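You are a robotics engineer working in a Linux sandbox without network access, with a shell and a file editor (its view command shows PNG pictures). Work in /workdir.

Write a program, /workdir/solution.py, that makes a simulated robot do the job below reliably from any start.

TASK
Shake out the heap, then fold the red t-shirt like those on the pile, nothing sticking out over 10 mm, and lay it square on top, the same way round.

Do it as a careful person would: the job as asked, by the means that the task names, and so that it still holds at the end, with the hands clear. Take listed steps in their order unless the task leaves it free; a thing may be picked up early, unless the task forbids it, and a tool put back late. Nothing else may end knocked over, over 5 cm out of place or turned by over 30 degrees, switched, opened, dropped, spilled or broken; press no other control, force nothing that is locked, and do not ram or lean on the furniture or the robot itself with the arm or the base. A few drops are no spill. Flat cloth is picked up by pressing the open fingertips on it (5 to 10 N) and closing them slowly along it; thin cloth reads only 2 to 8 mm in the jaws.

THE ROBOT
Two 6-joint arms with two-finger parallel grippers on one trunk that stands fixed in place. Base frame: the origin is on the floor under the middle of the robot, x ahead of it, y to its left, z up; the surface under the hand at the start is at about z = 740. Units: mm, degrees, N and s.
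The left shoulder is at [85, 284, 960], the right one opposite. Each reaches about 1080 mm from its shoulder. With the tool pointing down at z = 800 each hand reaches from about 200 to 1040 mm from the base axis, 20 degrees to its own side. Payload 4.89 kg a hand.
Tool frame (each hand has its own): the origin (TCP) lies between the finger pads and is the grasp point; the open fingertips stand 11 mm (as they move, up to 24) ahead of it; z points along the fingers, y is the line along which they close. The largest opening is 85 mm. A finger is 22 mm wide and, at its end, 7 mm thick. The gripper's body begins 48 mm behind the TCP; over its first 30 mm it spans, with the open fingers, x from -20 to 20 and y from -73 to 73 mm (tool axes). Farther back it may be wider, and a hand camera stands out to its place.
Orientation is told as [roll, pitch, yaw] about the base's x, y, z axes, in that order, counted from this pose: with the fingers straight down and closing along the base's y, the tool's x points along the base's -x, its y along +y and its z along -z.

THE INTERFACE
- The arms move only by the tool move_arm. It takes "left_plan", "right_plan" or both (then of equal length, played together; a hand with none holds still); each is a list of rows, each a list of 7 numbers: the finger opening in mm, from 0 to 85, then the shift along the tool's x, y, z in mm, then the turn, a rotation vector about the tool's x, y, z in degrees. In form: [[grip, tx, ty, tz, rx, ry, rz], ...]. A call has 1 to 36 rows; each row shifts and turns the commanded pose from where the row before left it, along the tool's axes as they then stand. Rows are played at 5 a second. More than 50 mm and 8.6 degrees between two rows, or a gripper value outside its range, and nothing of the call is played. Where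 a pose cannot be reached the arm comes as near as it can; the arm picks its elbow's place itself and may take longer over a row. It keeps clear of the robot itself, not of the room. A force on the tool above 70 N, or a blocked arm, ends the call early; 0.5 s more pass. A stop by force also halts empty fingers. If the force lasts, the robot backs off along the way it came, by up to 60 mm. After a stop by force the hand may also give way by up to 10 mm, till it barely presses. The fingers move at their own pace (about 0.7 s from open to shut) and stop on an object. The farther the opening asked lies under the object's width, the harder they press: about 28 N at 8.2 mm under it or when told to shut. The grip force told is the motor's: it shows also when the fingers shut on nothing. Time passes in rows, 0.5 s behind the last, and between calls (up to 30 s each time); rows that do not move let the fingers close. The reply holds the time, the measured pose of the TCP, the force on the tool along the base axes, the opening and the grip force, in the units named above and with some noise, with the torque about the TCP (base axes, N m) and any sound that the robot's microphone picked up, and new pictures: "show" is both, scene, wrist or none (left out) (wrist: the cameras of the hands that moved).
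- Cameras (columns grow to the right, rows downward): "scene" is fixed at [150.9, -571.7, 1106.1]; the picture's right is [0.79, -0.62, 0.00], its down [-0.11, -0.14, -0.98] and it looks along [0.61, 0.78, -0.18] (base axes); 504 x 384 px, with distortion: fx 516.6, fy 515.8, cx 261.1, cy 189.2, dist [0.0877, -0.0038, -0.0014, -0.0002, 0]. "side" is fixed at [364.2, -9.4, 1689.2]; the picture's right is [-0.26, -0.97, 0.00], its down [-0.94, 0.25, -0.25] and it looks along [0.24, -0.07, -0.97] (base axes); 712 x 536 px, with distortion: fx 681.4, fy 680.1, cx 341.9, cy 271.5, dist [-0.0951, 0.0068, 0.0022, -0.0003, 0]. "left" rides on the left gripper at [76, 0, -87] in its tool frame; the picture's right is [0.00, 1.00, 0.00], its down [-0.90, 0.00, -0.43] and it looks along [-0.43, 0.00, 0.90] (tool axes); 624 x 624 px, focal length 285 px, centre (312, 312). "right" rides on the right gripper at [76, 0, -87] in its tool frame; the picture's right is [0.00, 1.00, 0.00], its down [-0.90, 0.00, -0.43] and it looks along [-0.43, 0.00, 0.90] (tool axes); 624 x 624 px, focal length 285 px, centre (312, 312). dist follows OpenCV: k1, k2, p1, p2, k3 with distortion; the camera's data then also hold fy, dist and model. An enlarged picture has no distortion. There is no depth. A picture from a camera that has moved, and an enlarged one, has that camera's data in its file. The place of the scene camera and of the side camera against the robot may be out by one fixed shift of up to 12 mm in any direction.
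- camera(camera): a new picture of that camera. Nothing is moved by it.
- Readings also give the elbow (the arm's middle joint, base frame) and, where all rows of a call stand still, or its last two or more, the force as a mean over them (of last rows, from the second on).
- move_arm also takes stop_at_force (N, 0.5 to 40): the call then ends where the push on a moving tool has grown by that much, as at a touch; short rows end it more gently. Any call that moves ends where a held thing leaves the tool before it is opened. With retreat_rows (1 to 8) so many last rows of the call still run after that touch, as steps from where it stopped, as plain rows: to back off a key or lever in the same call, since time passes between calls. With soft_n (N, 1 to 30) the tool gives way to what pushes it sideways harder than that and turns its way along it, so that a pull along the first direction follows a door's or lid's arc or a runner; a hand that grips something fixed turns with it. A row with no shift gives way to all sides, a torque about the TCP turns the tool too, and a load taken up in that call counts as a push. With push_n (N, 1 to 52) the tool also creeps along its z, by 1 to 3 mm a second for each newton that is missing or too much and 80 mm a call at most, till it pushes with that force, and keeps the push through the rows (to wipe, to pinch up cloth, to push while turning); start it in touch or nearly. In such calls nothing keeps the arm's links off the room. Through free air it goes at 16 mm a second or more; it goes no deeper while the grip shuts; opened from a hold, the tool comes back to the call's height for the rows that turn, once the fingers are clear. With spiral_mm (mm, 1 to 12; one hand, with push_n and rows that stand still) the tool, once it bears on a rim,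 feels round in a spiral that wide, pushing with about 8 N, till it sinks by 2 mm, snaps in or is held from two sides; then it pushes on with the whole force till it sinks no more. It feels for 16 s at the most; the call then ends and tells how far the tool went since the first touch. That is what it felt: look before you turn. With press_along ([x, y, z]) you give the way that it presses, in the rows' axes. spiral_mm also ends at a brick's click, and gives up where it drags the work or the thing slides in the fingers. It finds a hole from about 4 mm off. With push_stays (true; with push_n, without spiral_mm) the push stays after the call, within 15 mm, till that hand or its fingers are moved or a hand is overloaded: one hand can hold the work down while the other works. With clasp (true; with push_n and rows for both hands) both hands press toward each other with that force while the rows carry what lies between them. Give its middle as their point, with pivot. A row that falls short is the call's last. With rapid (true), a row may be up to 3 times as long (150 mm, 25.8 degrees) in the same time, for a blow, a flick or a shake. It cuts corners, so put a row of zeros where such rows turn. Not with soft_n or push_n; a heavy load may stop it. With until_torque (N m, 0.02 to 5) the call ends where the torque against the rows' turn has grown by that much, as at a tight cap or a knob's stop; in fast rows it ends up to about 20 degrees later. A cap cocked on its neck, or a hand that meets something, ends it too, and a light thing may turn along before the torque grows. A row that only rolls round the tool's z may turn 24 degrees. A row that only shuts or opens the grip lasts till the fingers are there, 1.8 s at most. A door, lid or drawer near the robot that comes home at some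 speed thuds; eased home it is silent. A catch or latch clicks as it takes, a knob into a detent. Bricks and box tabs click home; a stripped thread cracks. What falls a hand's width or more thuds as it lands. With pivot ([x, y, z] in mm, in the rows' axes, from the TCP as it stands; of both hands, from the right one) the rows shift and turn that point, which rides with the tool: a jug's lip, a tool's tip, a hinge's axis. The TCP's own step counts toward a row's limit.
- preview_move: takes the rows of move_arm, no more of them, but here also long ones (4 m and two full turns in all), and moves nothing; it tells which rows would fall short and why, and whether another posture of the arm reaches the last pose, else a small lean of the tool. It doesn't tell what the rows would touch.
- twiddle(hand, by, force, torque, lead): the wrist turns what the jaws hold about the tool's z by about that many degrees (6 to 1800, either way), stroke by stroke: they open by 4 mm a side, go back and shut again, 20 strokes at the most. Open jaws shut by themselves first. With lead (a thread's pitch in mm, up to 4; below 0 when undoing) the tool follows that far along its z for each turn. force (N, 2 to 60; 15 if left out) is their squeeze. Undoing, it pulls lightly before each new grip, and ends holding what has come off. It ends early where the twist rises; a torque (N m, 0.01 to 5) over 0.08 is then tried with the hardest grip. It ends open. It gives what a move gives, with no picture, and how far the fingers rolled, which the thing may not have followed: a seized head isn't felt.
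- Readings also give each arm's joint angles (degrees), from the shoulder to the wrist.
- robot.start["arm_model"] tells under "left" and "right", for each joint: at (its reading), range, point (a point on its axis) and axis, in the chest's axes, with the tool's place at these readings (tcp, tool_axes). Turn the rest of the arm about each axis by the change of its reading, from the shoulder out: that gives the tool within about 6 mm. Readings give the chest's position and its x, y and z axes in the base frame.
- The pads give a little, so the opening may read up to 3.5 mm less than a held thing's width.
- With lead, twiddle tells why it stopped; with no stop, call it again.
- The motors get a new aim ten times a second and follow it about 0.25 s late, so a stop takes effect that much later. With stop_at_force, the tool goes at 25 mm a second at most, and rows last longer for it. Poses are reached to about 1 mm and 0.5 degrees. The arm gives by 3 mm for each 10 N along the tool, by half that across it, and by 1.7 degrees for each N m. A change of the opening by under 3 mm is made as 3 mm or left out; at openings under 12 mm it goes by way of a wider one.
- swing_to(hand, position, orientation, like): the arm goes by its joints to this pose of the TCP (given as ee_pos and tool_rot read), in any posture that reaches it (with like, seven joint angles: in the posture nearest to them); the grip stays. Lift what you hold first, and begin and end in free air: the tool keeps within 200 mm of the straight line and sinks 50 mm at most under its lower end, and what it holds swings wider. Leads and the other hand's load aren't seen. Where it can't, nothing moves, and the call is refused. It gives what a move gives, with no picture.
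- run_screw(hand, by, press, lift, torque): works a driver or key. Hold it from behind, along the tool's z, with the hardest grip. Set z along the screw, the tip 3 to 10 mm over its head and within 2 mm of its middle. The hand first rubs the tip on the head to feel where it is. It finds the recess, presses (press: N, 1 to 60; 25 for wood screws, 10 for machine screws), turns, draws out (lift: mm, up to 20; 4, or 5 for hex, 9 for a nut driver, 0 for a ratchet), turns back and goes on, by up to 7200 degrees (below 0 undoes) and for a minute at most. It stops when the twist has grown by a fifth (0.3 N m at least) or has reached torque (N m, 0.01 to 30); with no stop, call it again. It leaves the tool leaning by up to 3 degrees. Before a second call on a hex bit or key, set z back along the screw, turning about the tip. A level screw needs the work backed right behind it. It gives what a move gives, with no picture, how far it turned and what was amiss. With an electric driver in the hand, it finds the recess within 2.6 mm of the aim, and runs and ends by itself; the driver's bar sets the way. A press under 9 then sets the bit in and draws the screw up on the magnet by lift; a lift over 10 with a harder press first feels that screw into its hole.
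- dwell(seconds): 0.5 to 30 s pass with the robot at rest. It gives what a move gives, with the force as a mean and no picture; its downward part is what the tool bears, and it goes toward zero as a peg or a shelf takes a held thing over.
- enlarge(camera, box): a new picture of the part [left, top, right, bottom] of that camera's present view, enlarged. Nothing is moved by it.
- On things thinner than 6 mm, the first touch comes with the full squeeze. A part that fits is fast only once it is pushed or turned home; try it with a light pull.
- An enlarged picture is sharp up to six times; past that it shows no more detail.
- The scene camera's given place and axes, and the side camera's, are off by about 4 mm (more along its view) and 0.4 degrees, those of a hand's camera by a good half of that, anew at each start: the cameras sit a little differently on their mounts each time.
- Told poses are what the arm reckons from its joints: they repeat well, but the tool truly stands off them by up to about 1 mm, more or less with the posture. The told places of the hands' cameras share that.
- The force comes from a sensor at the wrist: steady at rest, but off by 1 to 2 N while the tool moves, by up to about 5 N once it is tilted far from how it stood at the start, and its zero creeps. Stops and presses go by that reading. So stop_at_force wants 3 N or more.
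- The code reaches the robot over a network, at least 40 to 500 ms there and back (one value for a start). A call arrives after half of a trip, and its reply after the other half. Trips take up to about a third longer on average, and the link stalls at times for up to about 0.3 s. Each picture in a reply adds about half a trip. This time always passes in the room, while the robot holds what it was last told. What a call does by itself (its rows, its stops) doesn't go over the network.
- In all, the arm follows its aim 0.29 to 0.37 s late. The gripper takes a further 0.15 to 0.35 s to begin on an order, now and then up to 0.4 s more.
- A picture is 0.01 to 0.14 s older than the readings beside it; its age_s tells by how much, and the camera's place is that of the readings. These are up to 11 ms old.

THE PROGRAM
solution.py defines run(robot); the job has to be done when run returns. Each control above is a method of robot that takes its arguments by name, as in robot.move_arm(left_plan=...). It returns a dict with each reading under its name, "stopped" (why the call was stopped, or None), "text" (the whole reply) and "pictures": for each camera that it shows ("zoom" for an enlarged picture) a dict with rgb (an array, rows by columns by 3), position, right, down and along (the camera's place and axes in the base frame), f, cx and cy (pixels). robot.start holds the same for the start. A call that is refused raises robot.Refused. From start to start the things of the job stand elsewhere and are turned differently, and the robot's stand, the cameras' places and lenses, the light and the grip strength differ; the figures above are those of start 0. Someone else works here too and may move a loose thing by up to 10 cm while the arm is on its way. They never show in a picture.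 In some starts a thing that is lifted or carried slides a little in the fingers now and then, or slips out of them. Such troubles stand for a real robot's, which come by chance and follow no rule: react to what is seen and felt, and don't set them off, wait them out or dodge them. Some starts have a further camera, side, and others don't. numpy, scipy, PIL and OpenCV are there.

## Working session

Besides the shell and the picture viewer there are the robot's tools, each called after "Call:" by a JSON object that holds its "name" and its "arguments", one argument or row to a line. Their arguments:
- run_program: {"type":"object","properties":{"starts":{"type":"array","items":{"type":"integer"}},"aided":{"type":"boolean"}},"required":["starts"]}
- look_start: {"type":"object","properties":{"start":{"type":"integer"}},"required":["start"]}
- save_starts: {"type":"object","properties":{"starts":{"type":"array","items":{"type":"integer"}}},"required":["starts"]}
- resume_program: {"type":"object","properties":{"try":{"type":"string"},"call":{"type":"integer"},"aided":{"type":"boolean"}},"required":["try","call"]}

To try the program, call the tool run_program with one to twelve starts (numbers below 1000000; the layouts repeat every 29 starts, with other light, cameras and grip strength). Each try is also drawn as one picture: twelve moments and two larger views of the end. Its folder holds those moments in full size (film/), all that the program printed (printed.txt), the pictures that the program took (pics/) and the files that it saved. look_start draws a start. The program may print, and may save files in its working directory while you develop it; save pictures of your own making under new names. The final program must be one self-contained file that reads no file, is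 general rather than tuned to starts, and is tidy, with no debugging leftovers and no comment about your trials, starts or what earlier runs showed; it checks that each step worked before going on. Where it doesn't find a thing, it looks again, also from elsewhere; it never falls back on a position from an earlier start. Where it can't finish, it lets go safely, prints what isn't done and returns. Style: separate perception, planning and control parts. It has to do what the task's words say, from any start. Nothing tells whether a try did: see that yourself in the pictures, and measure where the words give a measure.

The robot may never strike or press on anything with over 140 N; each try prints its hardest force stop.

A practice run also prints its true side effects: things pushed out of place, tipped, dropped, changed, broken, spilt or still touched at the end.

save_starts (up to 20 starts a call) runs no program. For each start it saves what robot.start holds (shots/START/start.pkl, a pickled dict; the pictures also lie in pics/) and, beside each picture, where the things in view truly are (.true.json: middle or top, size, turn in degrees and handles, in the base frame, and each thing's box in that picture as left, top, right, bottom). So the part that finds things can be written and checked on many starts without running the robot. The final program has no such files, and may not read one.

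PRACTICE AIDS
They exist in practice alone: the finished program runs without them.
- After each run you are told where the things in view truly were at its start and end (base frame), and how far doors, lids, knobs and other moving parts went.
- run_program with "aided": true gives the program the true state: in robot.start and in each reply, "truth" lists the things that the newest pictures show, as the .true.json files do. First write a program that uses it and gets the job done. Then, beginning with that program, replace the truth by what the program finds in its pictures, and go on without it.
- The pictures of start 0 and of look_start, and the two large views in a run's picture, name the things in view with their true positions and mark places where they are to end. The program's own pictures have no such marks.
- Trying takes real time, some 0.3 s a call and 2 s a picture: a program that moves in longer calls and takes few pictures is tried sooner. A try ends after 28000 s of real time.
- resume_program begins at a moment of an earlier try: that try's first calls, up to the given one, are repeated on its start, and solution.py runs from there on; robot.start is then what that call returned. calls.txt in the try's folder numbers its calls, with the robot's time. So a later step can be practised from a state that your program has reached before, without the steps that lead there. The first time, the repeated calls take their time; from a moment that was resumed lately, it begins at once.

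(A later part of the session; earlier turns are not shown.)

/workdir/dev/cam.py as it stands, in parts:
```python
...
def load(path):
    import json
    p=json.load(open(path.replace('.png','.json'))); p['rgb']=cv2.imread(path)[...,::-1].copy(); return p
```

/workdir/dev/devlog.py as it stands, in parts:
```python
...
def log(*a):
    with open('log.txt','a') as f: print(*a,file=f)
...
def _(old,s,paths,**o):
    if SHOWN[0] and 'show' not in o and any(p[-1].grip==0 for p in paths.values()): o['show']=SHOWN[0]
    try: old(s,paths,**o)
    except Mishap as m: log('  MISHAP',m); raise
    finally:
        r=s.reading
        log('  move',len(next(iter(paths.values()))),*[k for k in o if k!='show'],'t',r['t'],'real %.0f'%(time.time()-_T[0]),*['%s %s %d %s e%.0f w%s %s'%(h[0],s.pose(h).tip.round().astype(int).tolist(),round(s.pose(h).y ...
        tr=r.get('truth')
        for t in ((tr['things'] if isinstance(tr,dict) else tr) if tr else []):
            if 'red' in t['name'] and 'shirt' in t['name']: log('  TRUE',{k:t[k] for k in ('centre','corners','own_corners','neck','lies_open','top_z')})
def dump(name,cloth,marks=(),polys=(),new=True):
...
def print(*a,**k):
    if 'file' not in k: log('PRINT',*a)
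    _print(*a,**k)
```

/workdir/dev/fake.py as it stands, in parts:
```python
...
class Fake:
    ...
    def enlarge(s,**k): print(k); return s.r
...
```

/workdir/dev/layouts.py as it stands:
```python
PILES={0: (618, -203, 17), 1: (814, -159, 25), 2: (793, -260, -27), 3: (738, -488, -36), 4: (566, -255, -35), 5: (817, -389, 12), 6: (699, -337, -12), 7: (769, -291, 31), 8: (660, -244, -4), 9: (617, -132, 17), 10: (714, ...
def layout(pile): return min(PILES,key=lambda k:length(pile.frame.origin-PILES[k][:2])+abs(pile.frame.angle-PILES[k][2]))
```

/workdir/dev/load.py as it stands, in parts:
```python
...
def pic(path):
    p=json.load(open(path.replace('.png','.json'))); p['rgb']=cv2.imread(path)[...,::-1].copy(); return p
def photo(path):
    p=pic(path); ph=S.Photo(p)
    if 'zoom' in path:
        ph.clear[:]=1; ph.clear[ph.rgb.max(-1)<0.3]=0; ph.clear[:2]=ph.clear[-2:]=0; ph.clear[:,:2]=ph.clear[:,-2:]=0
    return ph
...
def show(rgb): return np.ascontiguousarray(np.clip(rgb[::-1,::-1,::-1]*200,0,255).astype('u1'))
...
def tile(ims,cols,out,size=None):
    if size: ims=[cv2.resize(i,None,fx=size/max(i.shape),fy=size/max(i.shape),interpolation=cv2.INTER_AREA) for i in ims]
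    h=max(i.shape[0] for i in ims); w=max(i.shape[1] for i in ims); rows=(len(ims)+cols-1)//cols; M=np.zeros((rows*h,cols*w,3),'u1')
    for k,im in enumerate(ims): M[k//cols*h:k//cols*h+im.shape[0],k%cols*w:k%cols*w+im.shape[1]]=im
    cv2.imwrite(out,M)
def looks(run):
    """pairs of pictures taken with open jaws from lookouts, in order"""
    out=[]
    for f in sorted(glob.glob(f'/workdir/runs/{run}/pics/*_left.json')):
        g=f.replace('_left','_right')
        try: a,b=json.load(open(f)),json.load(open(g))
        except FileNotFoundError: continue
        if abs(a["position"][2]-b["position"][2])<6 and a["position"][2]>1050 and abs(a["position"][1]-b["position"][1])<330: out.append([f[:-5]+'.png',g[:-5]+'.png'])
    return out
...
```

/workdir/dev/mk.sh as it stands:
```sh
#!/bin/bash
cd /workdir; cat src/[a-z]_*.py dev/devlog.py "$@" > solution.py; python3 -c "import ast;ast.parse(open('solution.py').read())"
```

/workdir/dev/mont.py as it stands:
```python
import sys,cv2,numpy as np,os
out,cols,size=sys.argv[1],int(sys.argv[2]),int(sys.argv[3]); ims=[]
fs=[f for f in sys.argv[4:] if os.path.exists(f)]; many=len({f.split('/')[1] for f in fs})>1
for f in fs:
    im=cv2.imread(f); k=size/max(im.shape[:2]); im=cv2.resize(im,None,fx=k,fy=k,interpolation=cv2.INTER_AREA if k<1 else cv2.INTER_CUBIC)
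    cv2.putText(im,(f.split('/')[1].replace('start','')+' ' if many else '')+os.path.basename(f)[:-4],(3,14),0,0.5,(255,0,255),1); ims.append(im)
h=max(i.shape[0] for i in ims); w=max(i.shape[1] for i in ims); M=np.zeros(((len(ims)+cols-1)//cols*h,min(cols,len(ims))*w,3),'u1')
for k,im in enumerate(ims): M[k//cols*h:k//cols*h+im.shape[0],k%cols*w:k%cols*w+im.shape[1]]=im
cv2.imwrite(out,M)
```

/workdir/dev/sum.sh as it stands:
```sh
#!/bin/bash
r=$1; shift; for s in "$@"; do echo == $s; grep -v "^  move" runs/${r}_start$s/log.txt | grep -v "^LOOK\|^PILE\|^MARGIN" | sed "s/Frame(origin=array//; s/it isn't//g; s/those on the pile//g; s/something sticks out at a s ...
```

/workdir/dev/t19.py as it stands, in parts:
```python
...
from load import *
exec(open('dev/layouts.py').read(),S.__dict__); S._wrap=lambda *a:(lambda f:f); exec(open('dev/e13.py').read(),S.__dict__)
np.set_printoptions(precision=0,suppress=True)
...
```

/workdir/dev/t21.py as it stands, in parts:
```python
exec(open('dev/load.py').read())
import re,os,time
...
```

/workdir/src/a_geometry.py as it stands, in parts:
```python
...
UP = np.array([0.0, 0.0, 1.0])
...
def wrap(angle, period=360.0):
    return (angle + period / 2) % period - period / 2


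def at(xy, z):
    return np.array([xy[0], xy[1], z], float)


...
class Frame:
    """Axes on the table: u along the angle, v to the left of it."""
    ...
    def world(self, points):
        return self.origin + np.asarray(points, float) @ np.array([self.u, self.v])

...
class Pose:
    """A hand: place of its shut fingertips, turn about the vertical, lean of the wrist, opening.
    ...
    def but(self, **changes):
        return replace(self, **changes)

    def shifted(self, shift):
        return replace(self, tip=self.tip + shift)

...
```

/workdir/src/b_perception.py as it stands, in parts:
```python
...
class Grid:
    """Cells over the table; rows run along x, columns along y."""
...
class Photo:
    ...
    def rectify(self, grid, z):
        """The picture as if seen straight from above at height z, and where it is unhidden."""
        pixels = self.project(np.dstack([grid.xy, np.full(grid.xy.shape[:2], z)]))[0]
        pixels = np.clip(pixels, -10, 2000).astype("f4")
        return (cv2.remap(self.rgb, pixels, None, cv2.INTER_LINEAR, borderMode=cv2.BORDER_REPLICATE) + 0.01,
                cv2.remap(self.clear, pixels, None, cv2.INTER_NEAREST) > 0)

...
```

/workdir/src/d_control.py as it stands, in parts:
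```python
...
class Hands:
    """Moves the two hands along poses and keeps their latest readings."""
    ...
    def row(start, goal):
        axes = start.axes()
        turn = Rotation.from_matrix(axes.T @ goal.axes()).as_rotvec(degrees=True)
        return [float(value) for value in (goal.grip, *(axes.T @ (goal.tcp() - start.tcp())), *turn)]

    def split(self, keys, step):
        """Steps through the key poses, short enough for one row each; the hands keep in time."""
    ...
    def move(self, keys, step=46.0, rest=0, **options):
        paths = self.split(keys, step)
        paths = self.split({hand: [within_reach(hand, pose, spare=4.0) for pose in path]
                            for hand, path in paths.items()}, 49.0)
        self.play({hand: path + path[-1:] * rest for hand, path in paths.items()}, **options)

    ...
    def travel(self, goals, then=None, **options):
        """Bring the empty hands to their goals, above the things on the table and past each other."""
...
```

View /workdir/dev/a.png

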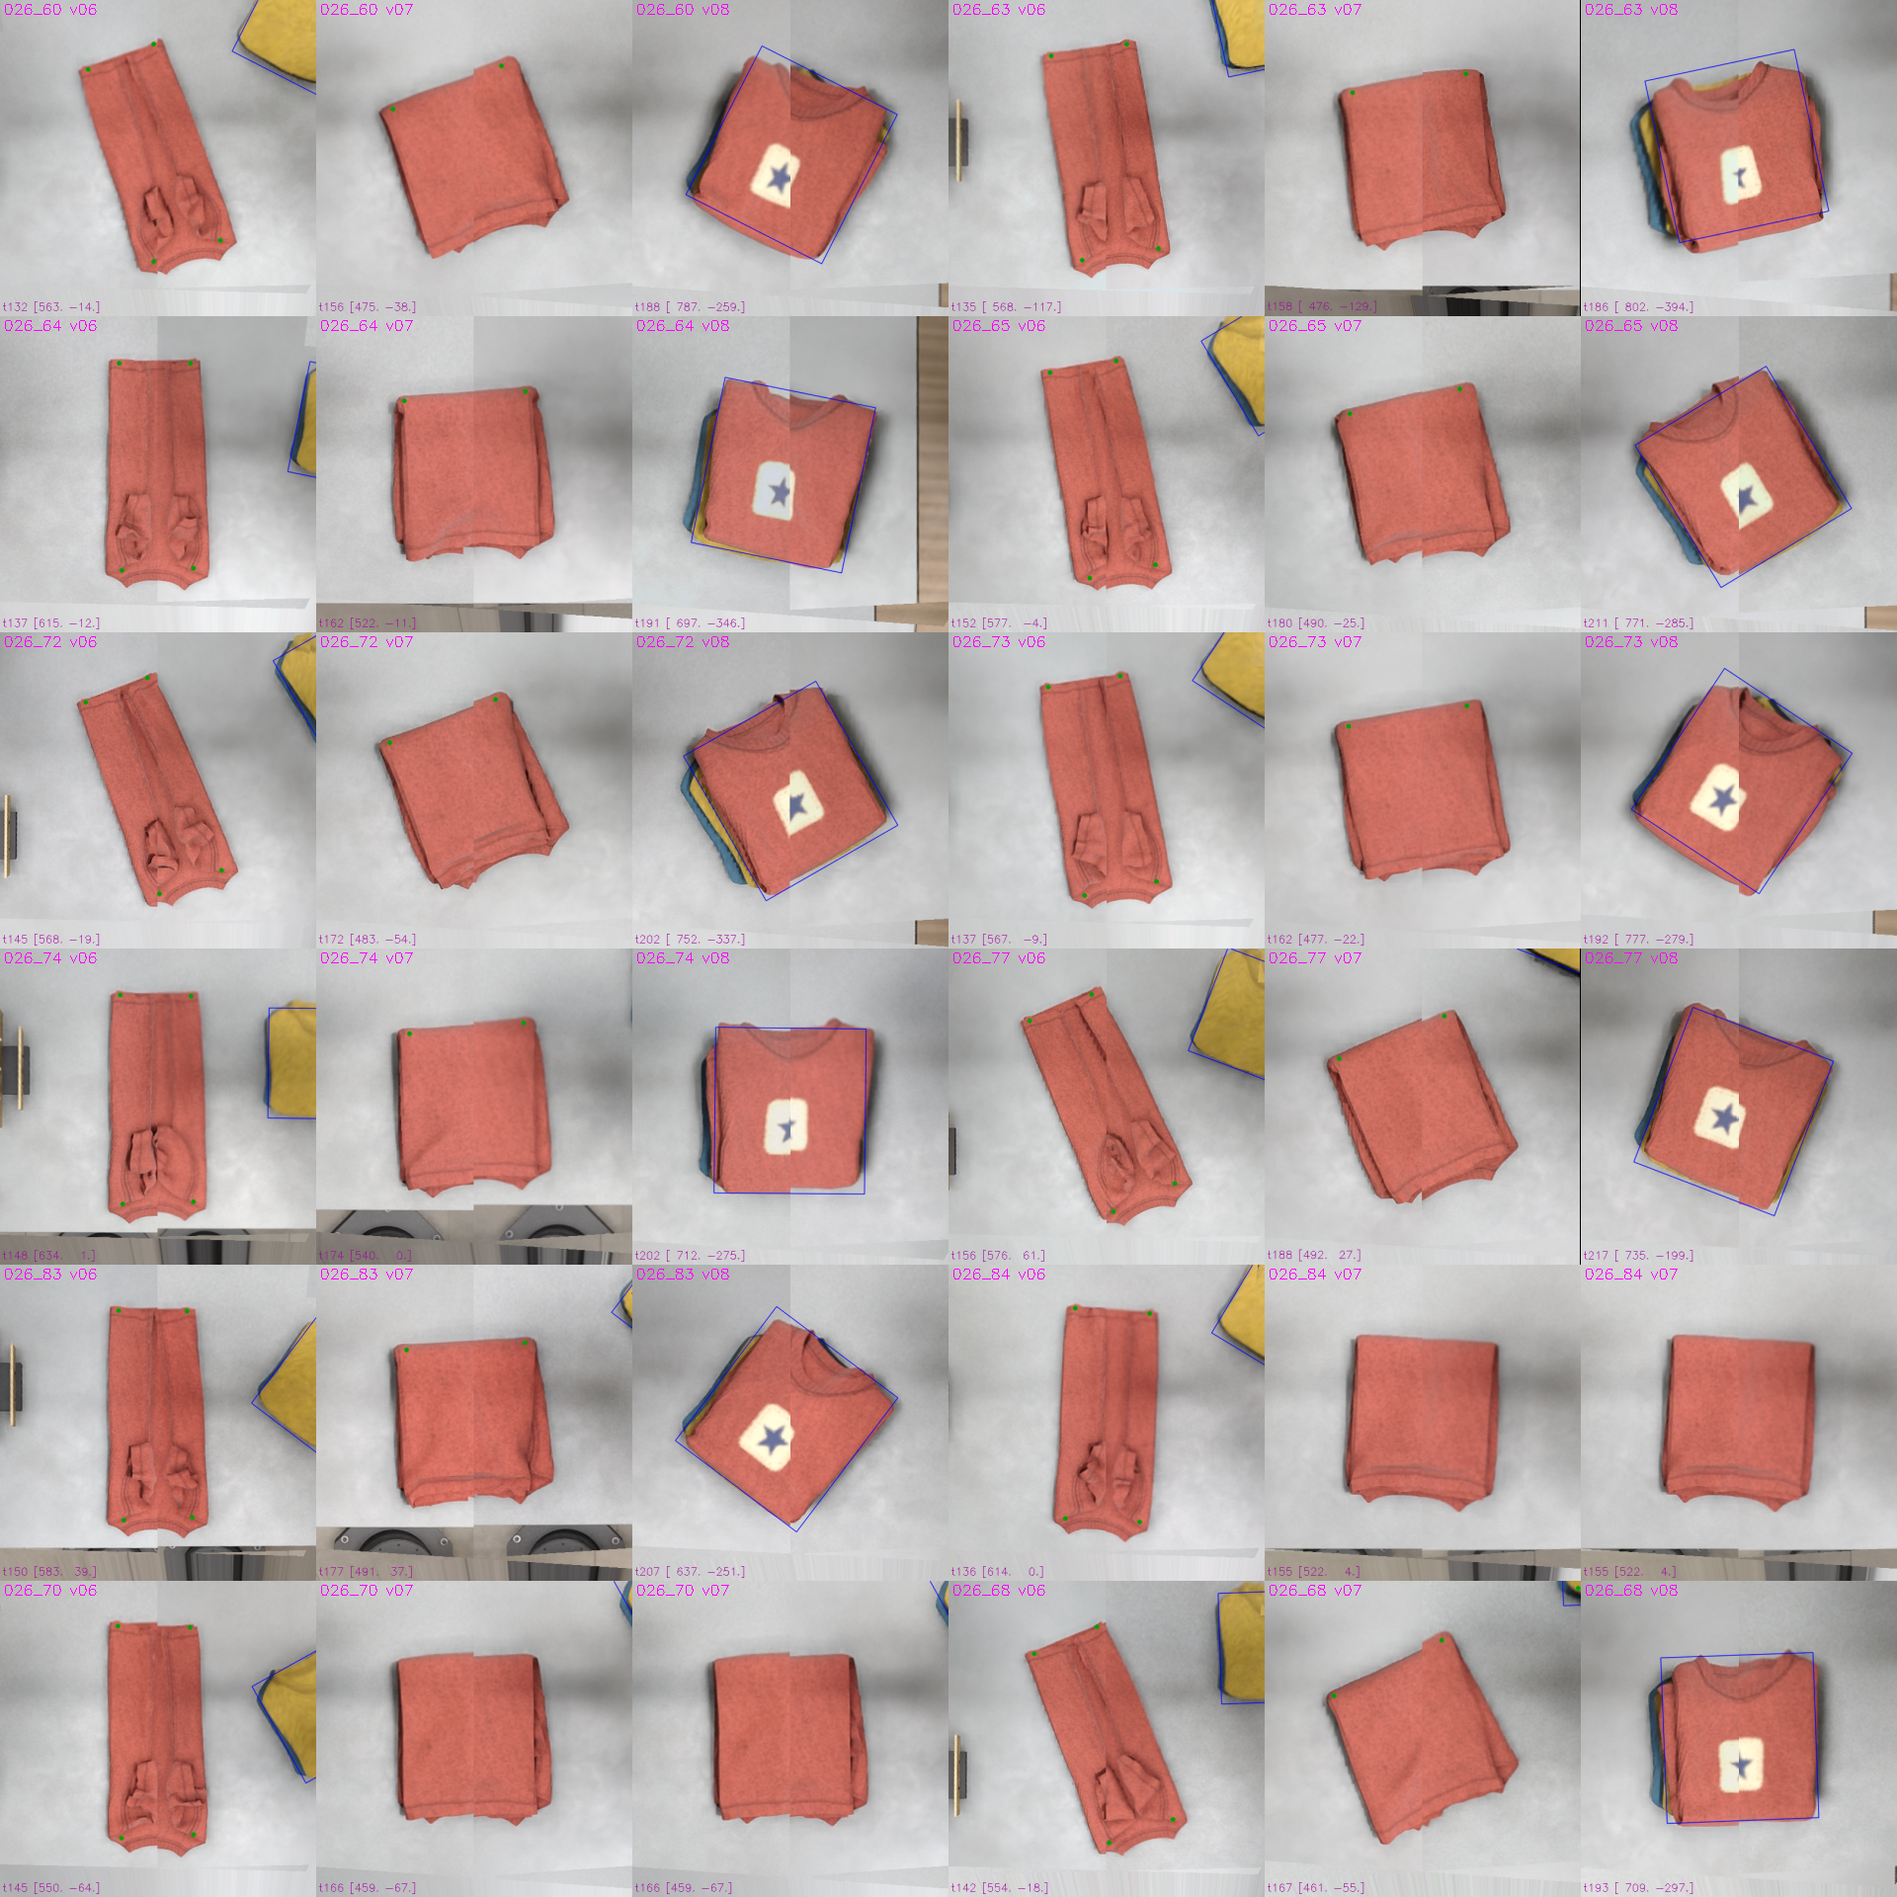

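```bash
cd /workdir; sed -i 's/grep -v "^  move"/grep -v "^  move\\|^  TRUE"/' dev/sum.sh; cat > dev/fin.py <<'E'
import sys,re,ast,numpy as np
exec(open('dev/layouts.py').read().split('def ')[0])
run=sys.argv[1]
for s in sys.argv[2:]:
    L=open(f'runs/{run}_start{s}/log.txt').read().split('\n'); x,y,a=PILES[int(s)%29]; a=np.radians(a); R=np.array([[np.cos(a),np.sin(a)],[-np.sin(a),np.cos(a)]])
    P=[l for l in L if l.startswith('PACKET')]; T=[l for l in L if l.startswith('  TRUE')]
    seq=''.join(l.split()[1][:2].capitalize() for l in L if l.startswith('SPREAD') and 'None' not in l)
    out=[f'{s}({int(s)%29}) {seq}']
    for l in P[-2:]:
        m=re.search(r'L (\d+) W (\d+) fill (\S+) out (\S+) lead (\S+) (\[.*?\]) onpile (.*) turn (\S+) (.*)',l); on=abs(float(m[8]))<90
        out.append('%sx%s f%s o%s l%s'%m.groups()[:5]+(' '+re.sub(r'[.\[\]]','',' '.join(m[7].split()))+' t'+m[8]+' '+m[6]+m[9] if on else ''))
    if T and len(P)>1:
        t=ast.literal_eval(T[-1][7:]); loc=lambda p:np.round((np.array(p)[...,:2]-(x,y))@R.T).astype(int).tolist()
        out.append('\n    true c %s hem %s neck %s top %d'%(loc(t['corners']),loc(t['own_corners'][:2]),loc(t['neck']),t['top_z']))
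    print(' | '.join(out).replace('[][]',''))
E
python3 dev/fin.py 026 60 63 64 65 72 73 74 77 83 84 70 68; for s in 60 63 73 64; do grep "^  move" runs/026_start$s/log.txt | tail -5 | head -2 | cut -c1-200; done
```

```text
60(2) SiEnHe | 195x177 f0.91 o2.5 l9.8 | 210x193 f0.84 o10.4 l10.4 -106 -96 106 98 t2.0 ["it isn't square", 'something sticks out at a side'][] | 
    true c [[-98, -81], [93, -74], [74, 92], [-102, 72]] hem [[69, 46], [54, -57]] neck [87, 10] top 814
63(5) SiEnHe | 193x176 f0.90 o2.2 l9.6 | 197x193 f0.85 o6.5 l6.9 -109 -100 88 94 t-0.4  | 
    true c [[-110, 74], [-105, -82], [68, -91], [82, 75]] hem [[39, 18], [38, -73]] neck [75, 1] top 816
64(6) SiEnHe | 193x182 f0.90 o2.3 l4.4 | 199x181 f0.88 o6.4 l6.3 -98 -91 101 90 t-2.0  | 
    true c [[-91, -74], [88, -91], [90, 85], [-89, 71]] hem [[79, 28], [68, -52]] neck [90, 1] top 821
65(7) SiEnHe | 196x173 f0.90 o1.7 l12.7 | 198x181 f0.90 o2.8 l3.3 -94 -92 105 89 t-1.5  | 
    true c [[-90, 75], [-79, -80], [94, -84], [95, 81]] hem [[60, 24], [76, -78]] neck [100, 7] top 815
72(14) SiEnHe | 194x175 f0.89 o3.5 l11.4 | 197x171 f0.91 o4.4 l5.3 -91 -89 106 84 t-0.9  | 
    true c [[-88, 78], [-85, -82], [90, -89], [100, 66]] hem [[63, 14], [67, -35]] neck [99, -8] top 816
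73(15) SiEnHe | 196x181 f0.91 o2.0 l11.5 | 208x191 f0.86 o5.3 l12.0 -108 -99 99 92 t-0.5  | 
    true c [[-95, -83], [83, -82], [74, 85], [-106, 72]] hem [[64, 16], [54, -72]] neck [85, 12] top 817
74(16) SiEnHe | 195x174 f0.90 o3.5 l8.7 | 198x193 f0.87 o6.0 l5.1 -93 -96 104 97 t-0.4  | 
    true c [[-83, 80], [-82, -83], [94, -96], [98, 82]] hem [[76, 52], [76, -69]] neck [97, -1] top 817
77(19) SiEnHe | 199x173 f0.90 o2.4 l14.8 | 197x182 f0.87 o8.2 l5.7 -93 -88 104 94 t-0.4  | 
    true c [[-84, -78], [88, -87], [96, 88], [-84, 78]] hem [[77, 30], [61, -53]] neck [101, 5] top 817
83(25) SiEnHe | 190x179 f0.90 o2.9 l4.1 | 197x173 f0.91 o2.9 l8.8 -97 -92 99 83 t-1.6  | 
    true c [[-93, -75], [81, -93], [83, 78], [-90, 73]] hem [[79, 18], [69, -40]] neck [86, -8] top 819
84(26) SiEnHe | 193x172 f0.92 o1.7 l10.3
70(12) SiEnHe | 196x177 f0.90 o2.5 l9.5
68(10) SiEnHe | 192x182 f0.88 o6.0 l1.5 | 194x185 f0.89 o4.6 l5.5 -98 -93 97 92 t0.4  | 
    true c [[-97, 72], [-96, -82], [79, -92], [82, 72]] hem [[71, 37], [76, -32]] neck [88, -11] top 812
  move 1 t 168.3 real 30 l [530, 53, 747] -70 [8, 3] e4 w8.9 [-1.0, -0.2, 14.3] r [578, -69, 746] 110 [8, 3] e4 w6.7 [-1.4, -0.4, 14.9]
  move 40 t 178.1 real 214 l [744, -163, 801] -117 [-27, 13] e0 w6.5 [-0.5, 1.2, 0.8] r [684, -282, 802] 63 [-27, 13] e1 w4.3 [0.5, 0.3, -0.2]
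  move 1 t 170.3 real 23 l [549, -51, 747] -81 [8, 2] e4 w5.9 [-1.7, -1.7, 13.3] r [571, -180, 747] 99 [8, 1] e4 w6.5 [-1.2, -0.8, 15.0]
  move 37 t 179.7 real 171 l [714, -346, 802] -78 [-31, 6] e1 w5.3 [1.6, -1.0, 0.9] r [743, -475, 802] 102 [-30, -6] e1 w5.6 [-2.6, 0.0, 0.9]
  move 1 t 175.1 real 31 l [549, 62, 746] -80 [8, 2] e3 w6.8 [-1.7, -0.2, 12.5] r [572, -72, 746] 100 [8, 1] e3 w6.4 [-1.7, -0.6, 14.9]
  move 39 t 185.7 real 145 l [749, -176, 801] -124 [-25, 16] e1 w5.6 [-0.2, -1.2, 1.3] r [674, -289, 801] 56 [-25, 17] e1 w4.8 [-0.5, -0.4, 0.2]
  move 1 t 175.7 real 31 l [604, 67, 747] -86 [8, 1] e4 w5.2 [-1.2, 1.8, 15.5] r [615, -69, 746] 95 [8, 0] e4 w5.9 [-3.1, 0.5, 15.3]
  move 34 t 183.4 real 77 l [637, -256, 792] -101 [-30, 6] e6 w4.8 [2.0, 0.8, 5.1] r [608, -391, 794] 79 [-30, 6] e4 w4.4 [-2.3, -1.1, 0.6]
```

```bash
cd /workdir; cat > dev/close.py <<'E'
# close.py run out starts...: last look from each hand camera, rectified in the pile's frame, plus the scene view
import sys; ARG=sys.argv[1:]
exec(open('dev/load.py').read()); exec(open('dev/layouts.py').read().split('def ')[0])
ims=[]; SZ=int(ARG[2])
for s in ARG[3:]:
    run=f'{ARG[0]}_start{s}'; x,y,a=PILES[int(s)%29]; F=S.Frame(np.array([x,y],float),a)
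    last=sorted(glob.glob(f'runs/{run}/pics/*_left.png'))[-1]; row=[]
    for f in (last,last.replace('left','right')):
        ph=photo(f); g=S.Grid((-135,-135),(135,135),270/SZ); g.xy=F.world(g.xy[:SZ,:SZ]); im=show(ph.rectify(g,802)[0])
        c=lambda u,v:(int(SZ/2-v*SZ/270),int(SZ/2-u*SZ/270)); cv2.rectangle(im,c(99.5,90),c(-99.5,-90),(255,0,0),1); row.append(im)
    sc=sorted(glob.glob(f'runs/{run}/pics/*_scene.png'))[-1]; P=pic(sc); d=np.array([x,y,790.])-P['position']; z=d@P['along']
    px_,py_=P['cx']+P['f']*(d@P['right'])/z,P['cy']+P['f']*(d@P['down'])/z; k=SZ/(P['f']*300/z)
    row.append(cv2.warpAffine(P['rgb'][...,::-1].copy(),np.array([[k,0,SZ/2-k*px_],[0,k,SZ/2-k*py_]]),(SZ,SZ),flags=cv2.INTER_CUBIC))
    cv2.putText(row[0],s,(4,16),0,0.6,(255,0,255),2); ims+=row
tile(ims,6,ARG[1])
E
python3 dev/close.py 026 dev/a.png 320 60 63 64 65 72 73 74 77 83 68
```

```text
(no output)
```

View /workdir/dev/a.png

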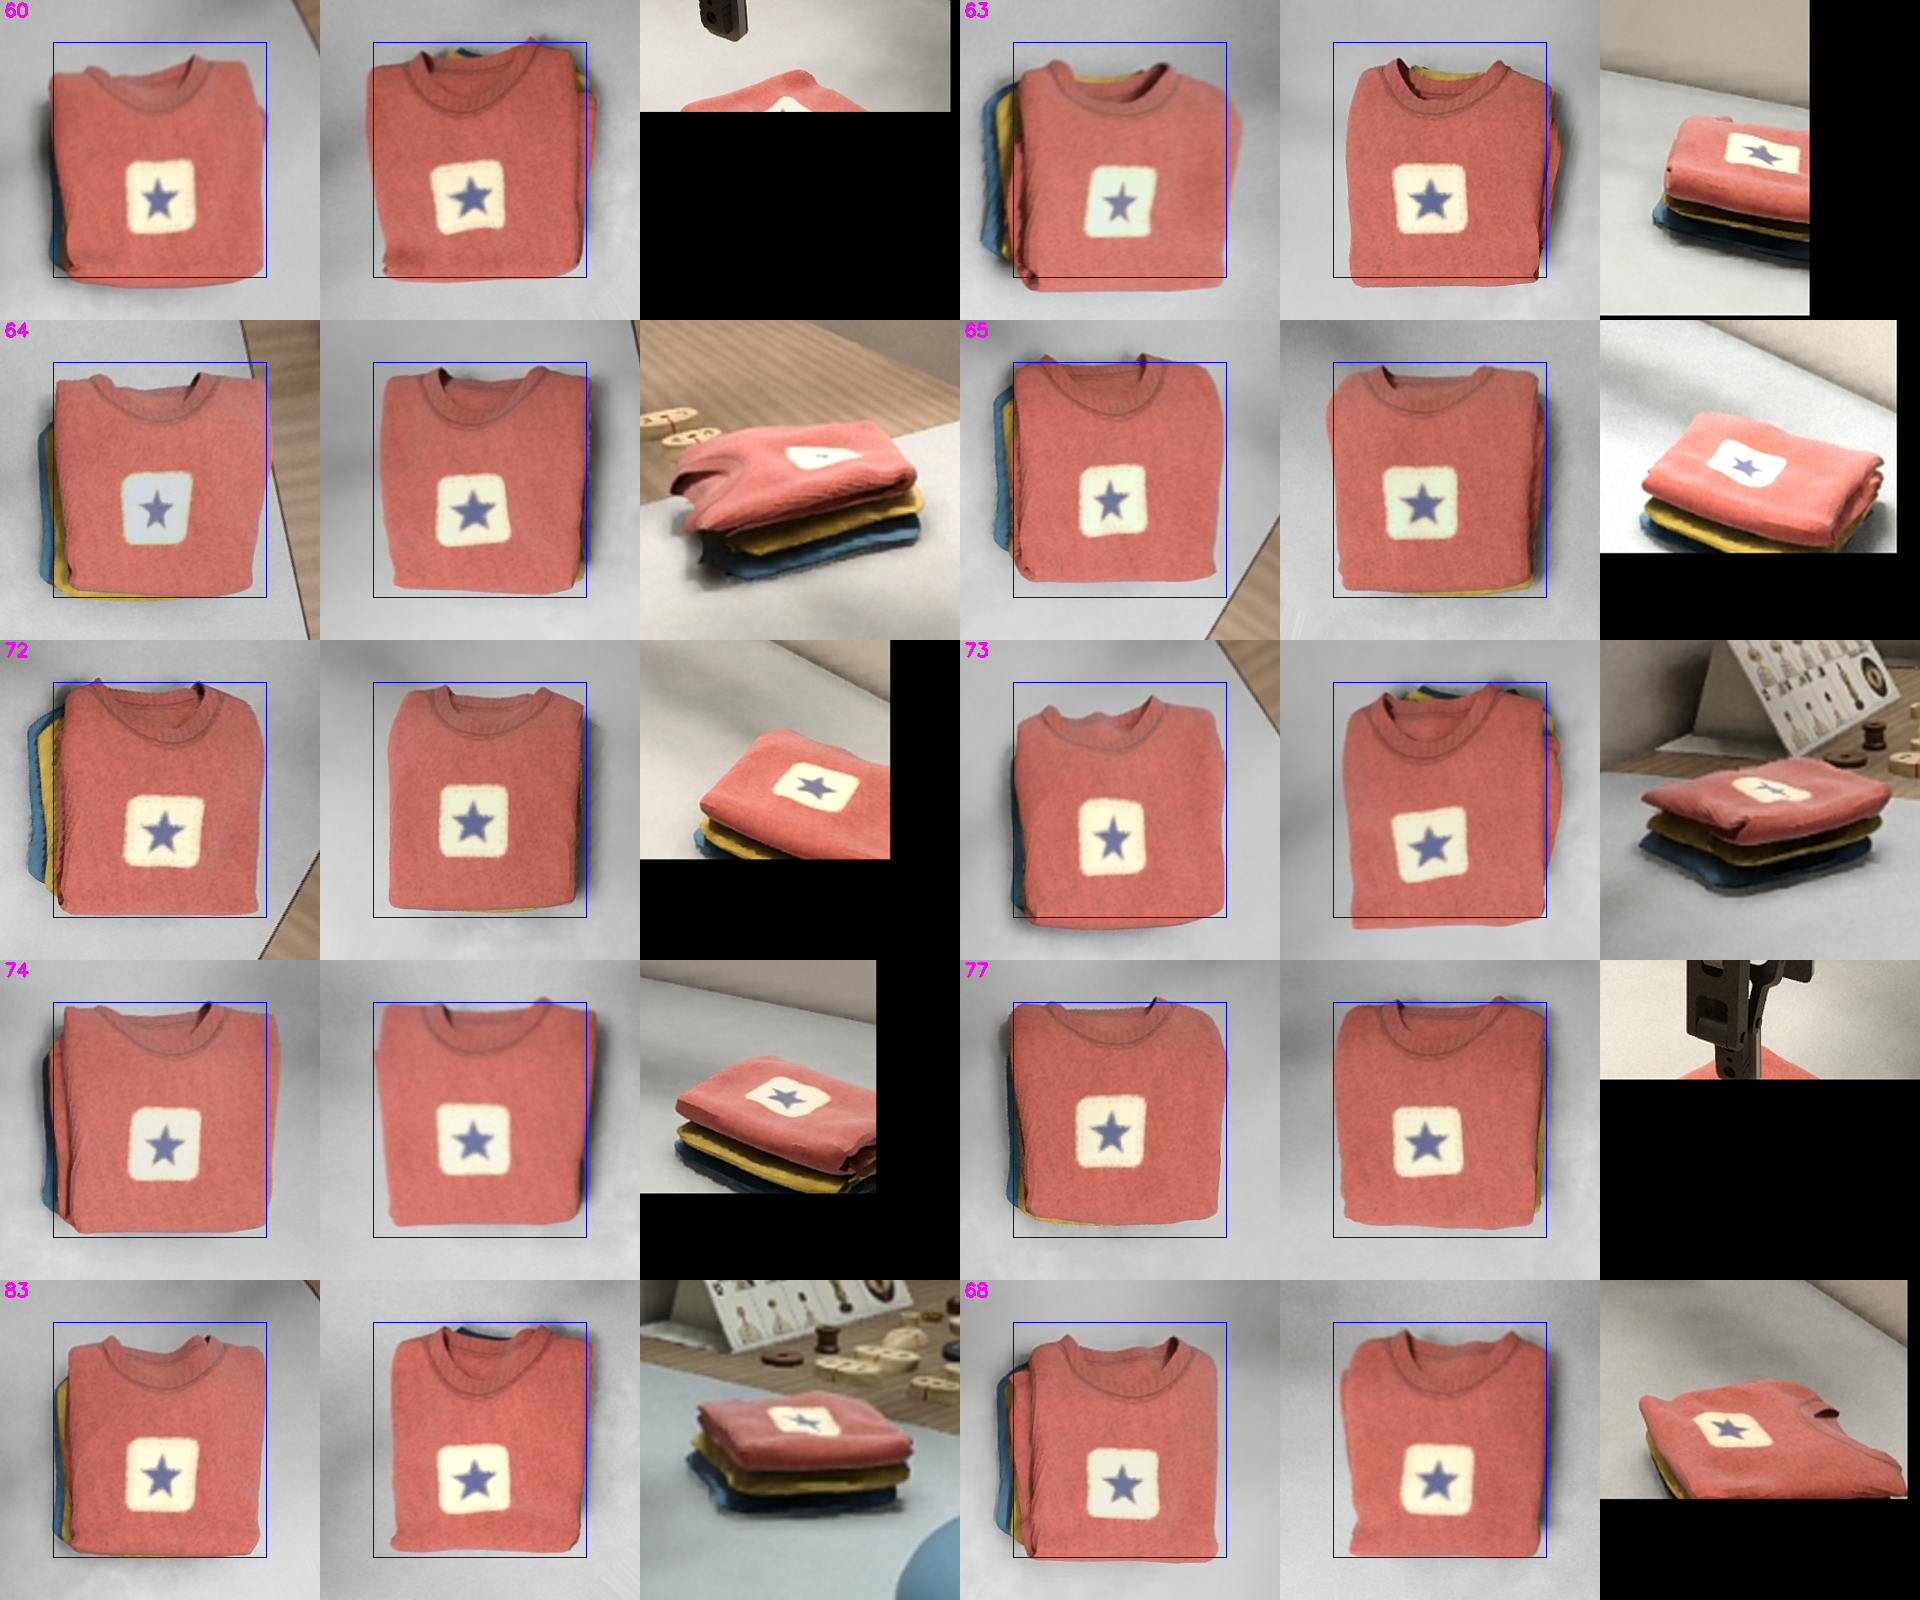

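```bash
cd /workdir; cat > dev/e16.py <<'E'
def run(robot):
    H=Hands(robot); x,y,a=PILES[21]; F=Frame(np.array([x,y],float),a)
    for name,(u,v,z,lean) in dict(side=(60,260,800,70),side2=(90,220,830,55)).items():
        p=Pose(at(F.world((u,v)),z),a+90+180,lean*F.v,85.0)
        p=p.but(yaw=wrap(a-90))
        H.travel({'left':p.shifted(120*UP)}); H.move({'left':[p]},rest=1,show='wrist')
        P=H.reading['pictures']['left']; d=at(F.world((40,60)),765)-P['position']; zz=d@P['along']; cx=P['cx']+P['f']*(d@P['right'])/zz; cy=P['cy']+P['f']*(d@P['down'])/zz
        r=P['f']*130/zz; robot.enlarge(camera='left',box=[int(max(0,cx-r)),int(max(0,cy-r)),int(min(624,cx+r)),int(min(624,cy+r))])
    H.move({'left':[p.shifted(200*UP)]})
    p=Pose(at(F.world((200,0)),850),wrap(a+180),35*F.u,85.0)
    H.travel({'right':p.shifted(100*UP)}); H.move({'right':[p]},rest=1,show='wrist')
    P=H.reading['pictures']['right']; d=at(F.world((80,0)),765)-P['position']; zz=d@P['along']; cx=P['cx']+P['f']*(d@P['right'])/zz; cy=P['cy']+P['f']*(d@P['down'])/zz
    r=P['f']*120/zz; robot.enlarge(camera='right',box=[int(max(0,cx-r)),int(max(0,cy-r)),int(min(624,cx+r)),int(min(624,cy+r))])
E
bash dev/mk.sh dev/layouts.py dev/e16.py; grep -l . shots/21/pics/*.true.json | head -1 | xargs python3 -c "
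import json,sys
print([(t['name'],t['centre']) for t in json.load(open(sys.argv[1]))['things'] if 'shirt' in t['name']])"
```

```text
[('patched red t-shirt', [659.0, 38.0, 763.0]), ('folded yellow t-shirt', [597.0, -225.0, 770.0]), ('folded blue t-shirt', [601.0, -222.0, 750.0])]
```

Call:
{"name": "run_program", "arguments": {
  "starts": [21],
  "aided": true
}}

```text
start 21: the program ran to its end; ended at 23 s after 10 calls; force stops 0; side effects: none; picture: runs/027_start21/film.png
truly, at the start (base frame, mm): patched red t-shirt middle [659.0, 38.0, 763.0], its own corners (two of the hem, then the upper outer ends) [[573.0, 8.0, 742.0], [649.0, -42.0, 755.0], [724.0, -43.0, 751.0], [612.0, 135.0, 741.0]], the middle of its top edge [769.0, 17.0, 755.0], 24% lying open; short divider middle [545.0, 383.0, 757.0], turned -180.0 degrees; long divider middle [545.0, 418.0, 757.0], turned -180.0 degrees; short divider middle [545.0, 453.0, 757.0], turned -180.0 degrees; folded yellow t-shirt middle [597.0, -225.0, 770.0], turned -102.0 degrees; divider holder middle [545.0, 453.0, 746.0], turned -90.0 degrees; long divider middle [545.0, 488.0, 757.0], turned -180.0 degrees; folded blue t-shirt middle [601.0, -222.0, 750.0], turned -104.0 degrees; short divider middle [545.0, 523.0, 757.0], turned -180.0 degrees; green button tube middle [398.0, 487.0, 762.0], turned -90.0 degrees; leaflet middle [799.0, 675.0, 873.0], turned -90.0 degrees; pink chalk shaker middle [332.0, 450.0, 760.0], turned -90.0 degrees; blue darning wool middle [332.0, 525.0, 761.0], turned -90.0 degrees
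truly, at the end (base frame, mm): patched red t-shirt middle [659.0, 38.0, 763.0], its own corners (two of the hem, then the upper outer ends) [[573.0, 8.0, 742.0], [649.0, -42.0, 755.0], [724.0, -43.0, 751.0], [612.0, 135.0, 741.0]], the middle of its top edge [769.0, 17.0, 755.0], 24% lying open; folded yellow t-shirt middle [597.0, -225.0, 770.0], turned -102.0 degrees; folded blue t-shirt middle [601.0, -222.0, 750.0], turned -104.0 degrees; hem plate middle [828.0, -510.0, 744.0], turned 90.0 degrees; number two slice middle [725.0, -501.0, 749.0], turned -180.0 degrees; number four slice middle [605.0, -500.0, 749.0], turned -180.0 degrees; turned stem middle [820.0, -595.0, 756.0], turned 90.0 degrees; number eight slice middle [725.0, -583.0, 749.0], turned -180.0 degrees; short divider middle [545.0, 383.0, 757.0], turned -180.0 degrees; long divider middle [545.0, 418.0, 757.0], turned -180.0 degrees; number three slice middle [605.0, -586.0, 749.0], turned -180.0 degrees; short divider middle [545.0, 453.0, 757.0], turned -180.0 degrees; green button tube middle [398.0, 487.0, 762.0], turned -90.0 degrees; long divider middle [545.0, 488.0, 757.0], turned -180.0 degrees; divider holder middle [545.0, 453.0, 746.0], turned -90.0 degrees; short divider middle [545.0, 523.0, 757.0], turned -180.0 degrees
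```

```bash
cd /workdir; python3 dev/mont.py dev/a.png 3 600 runs/027_start21/pics/*zoom*.png
```

```text
(no output)
```

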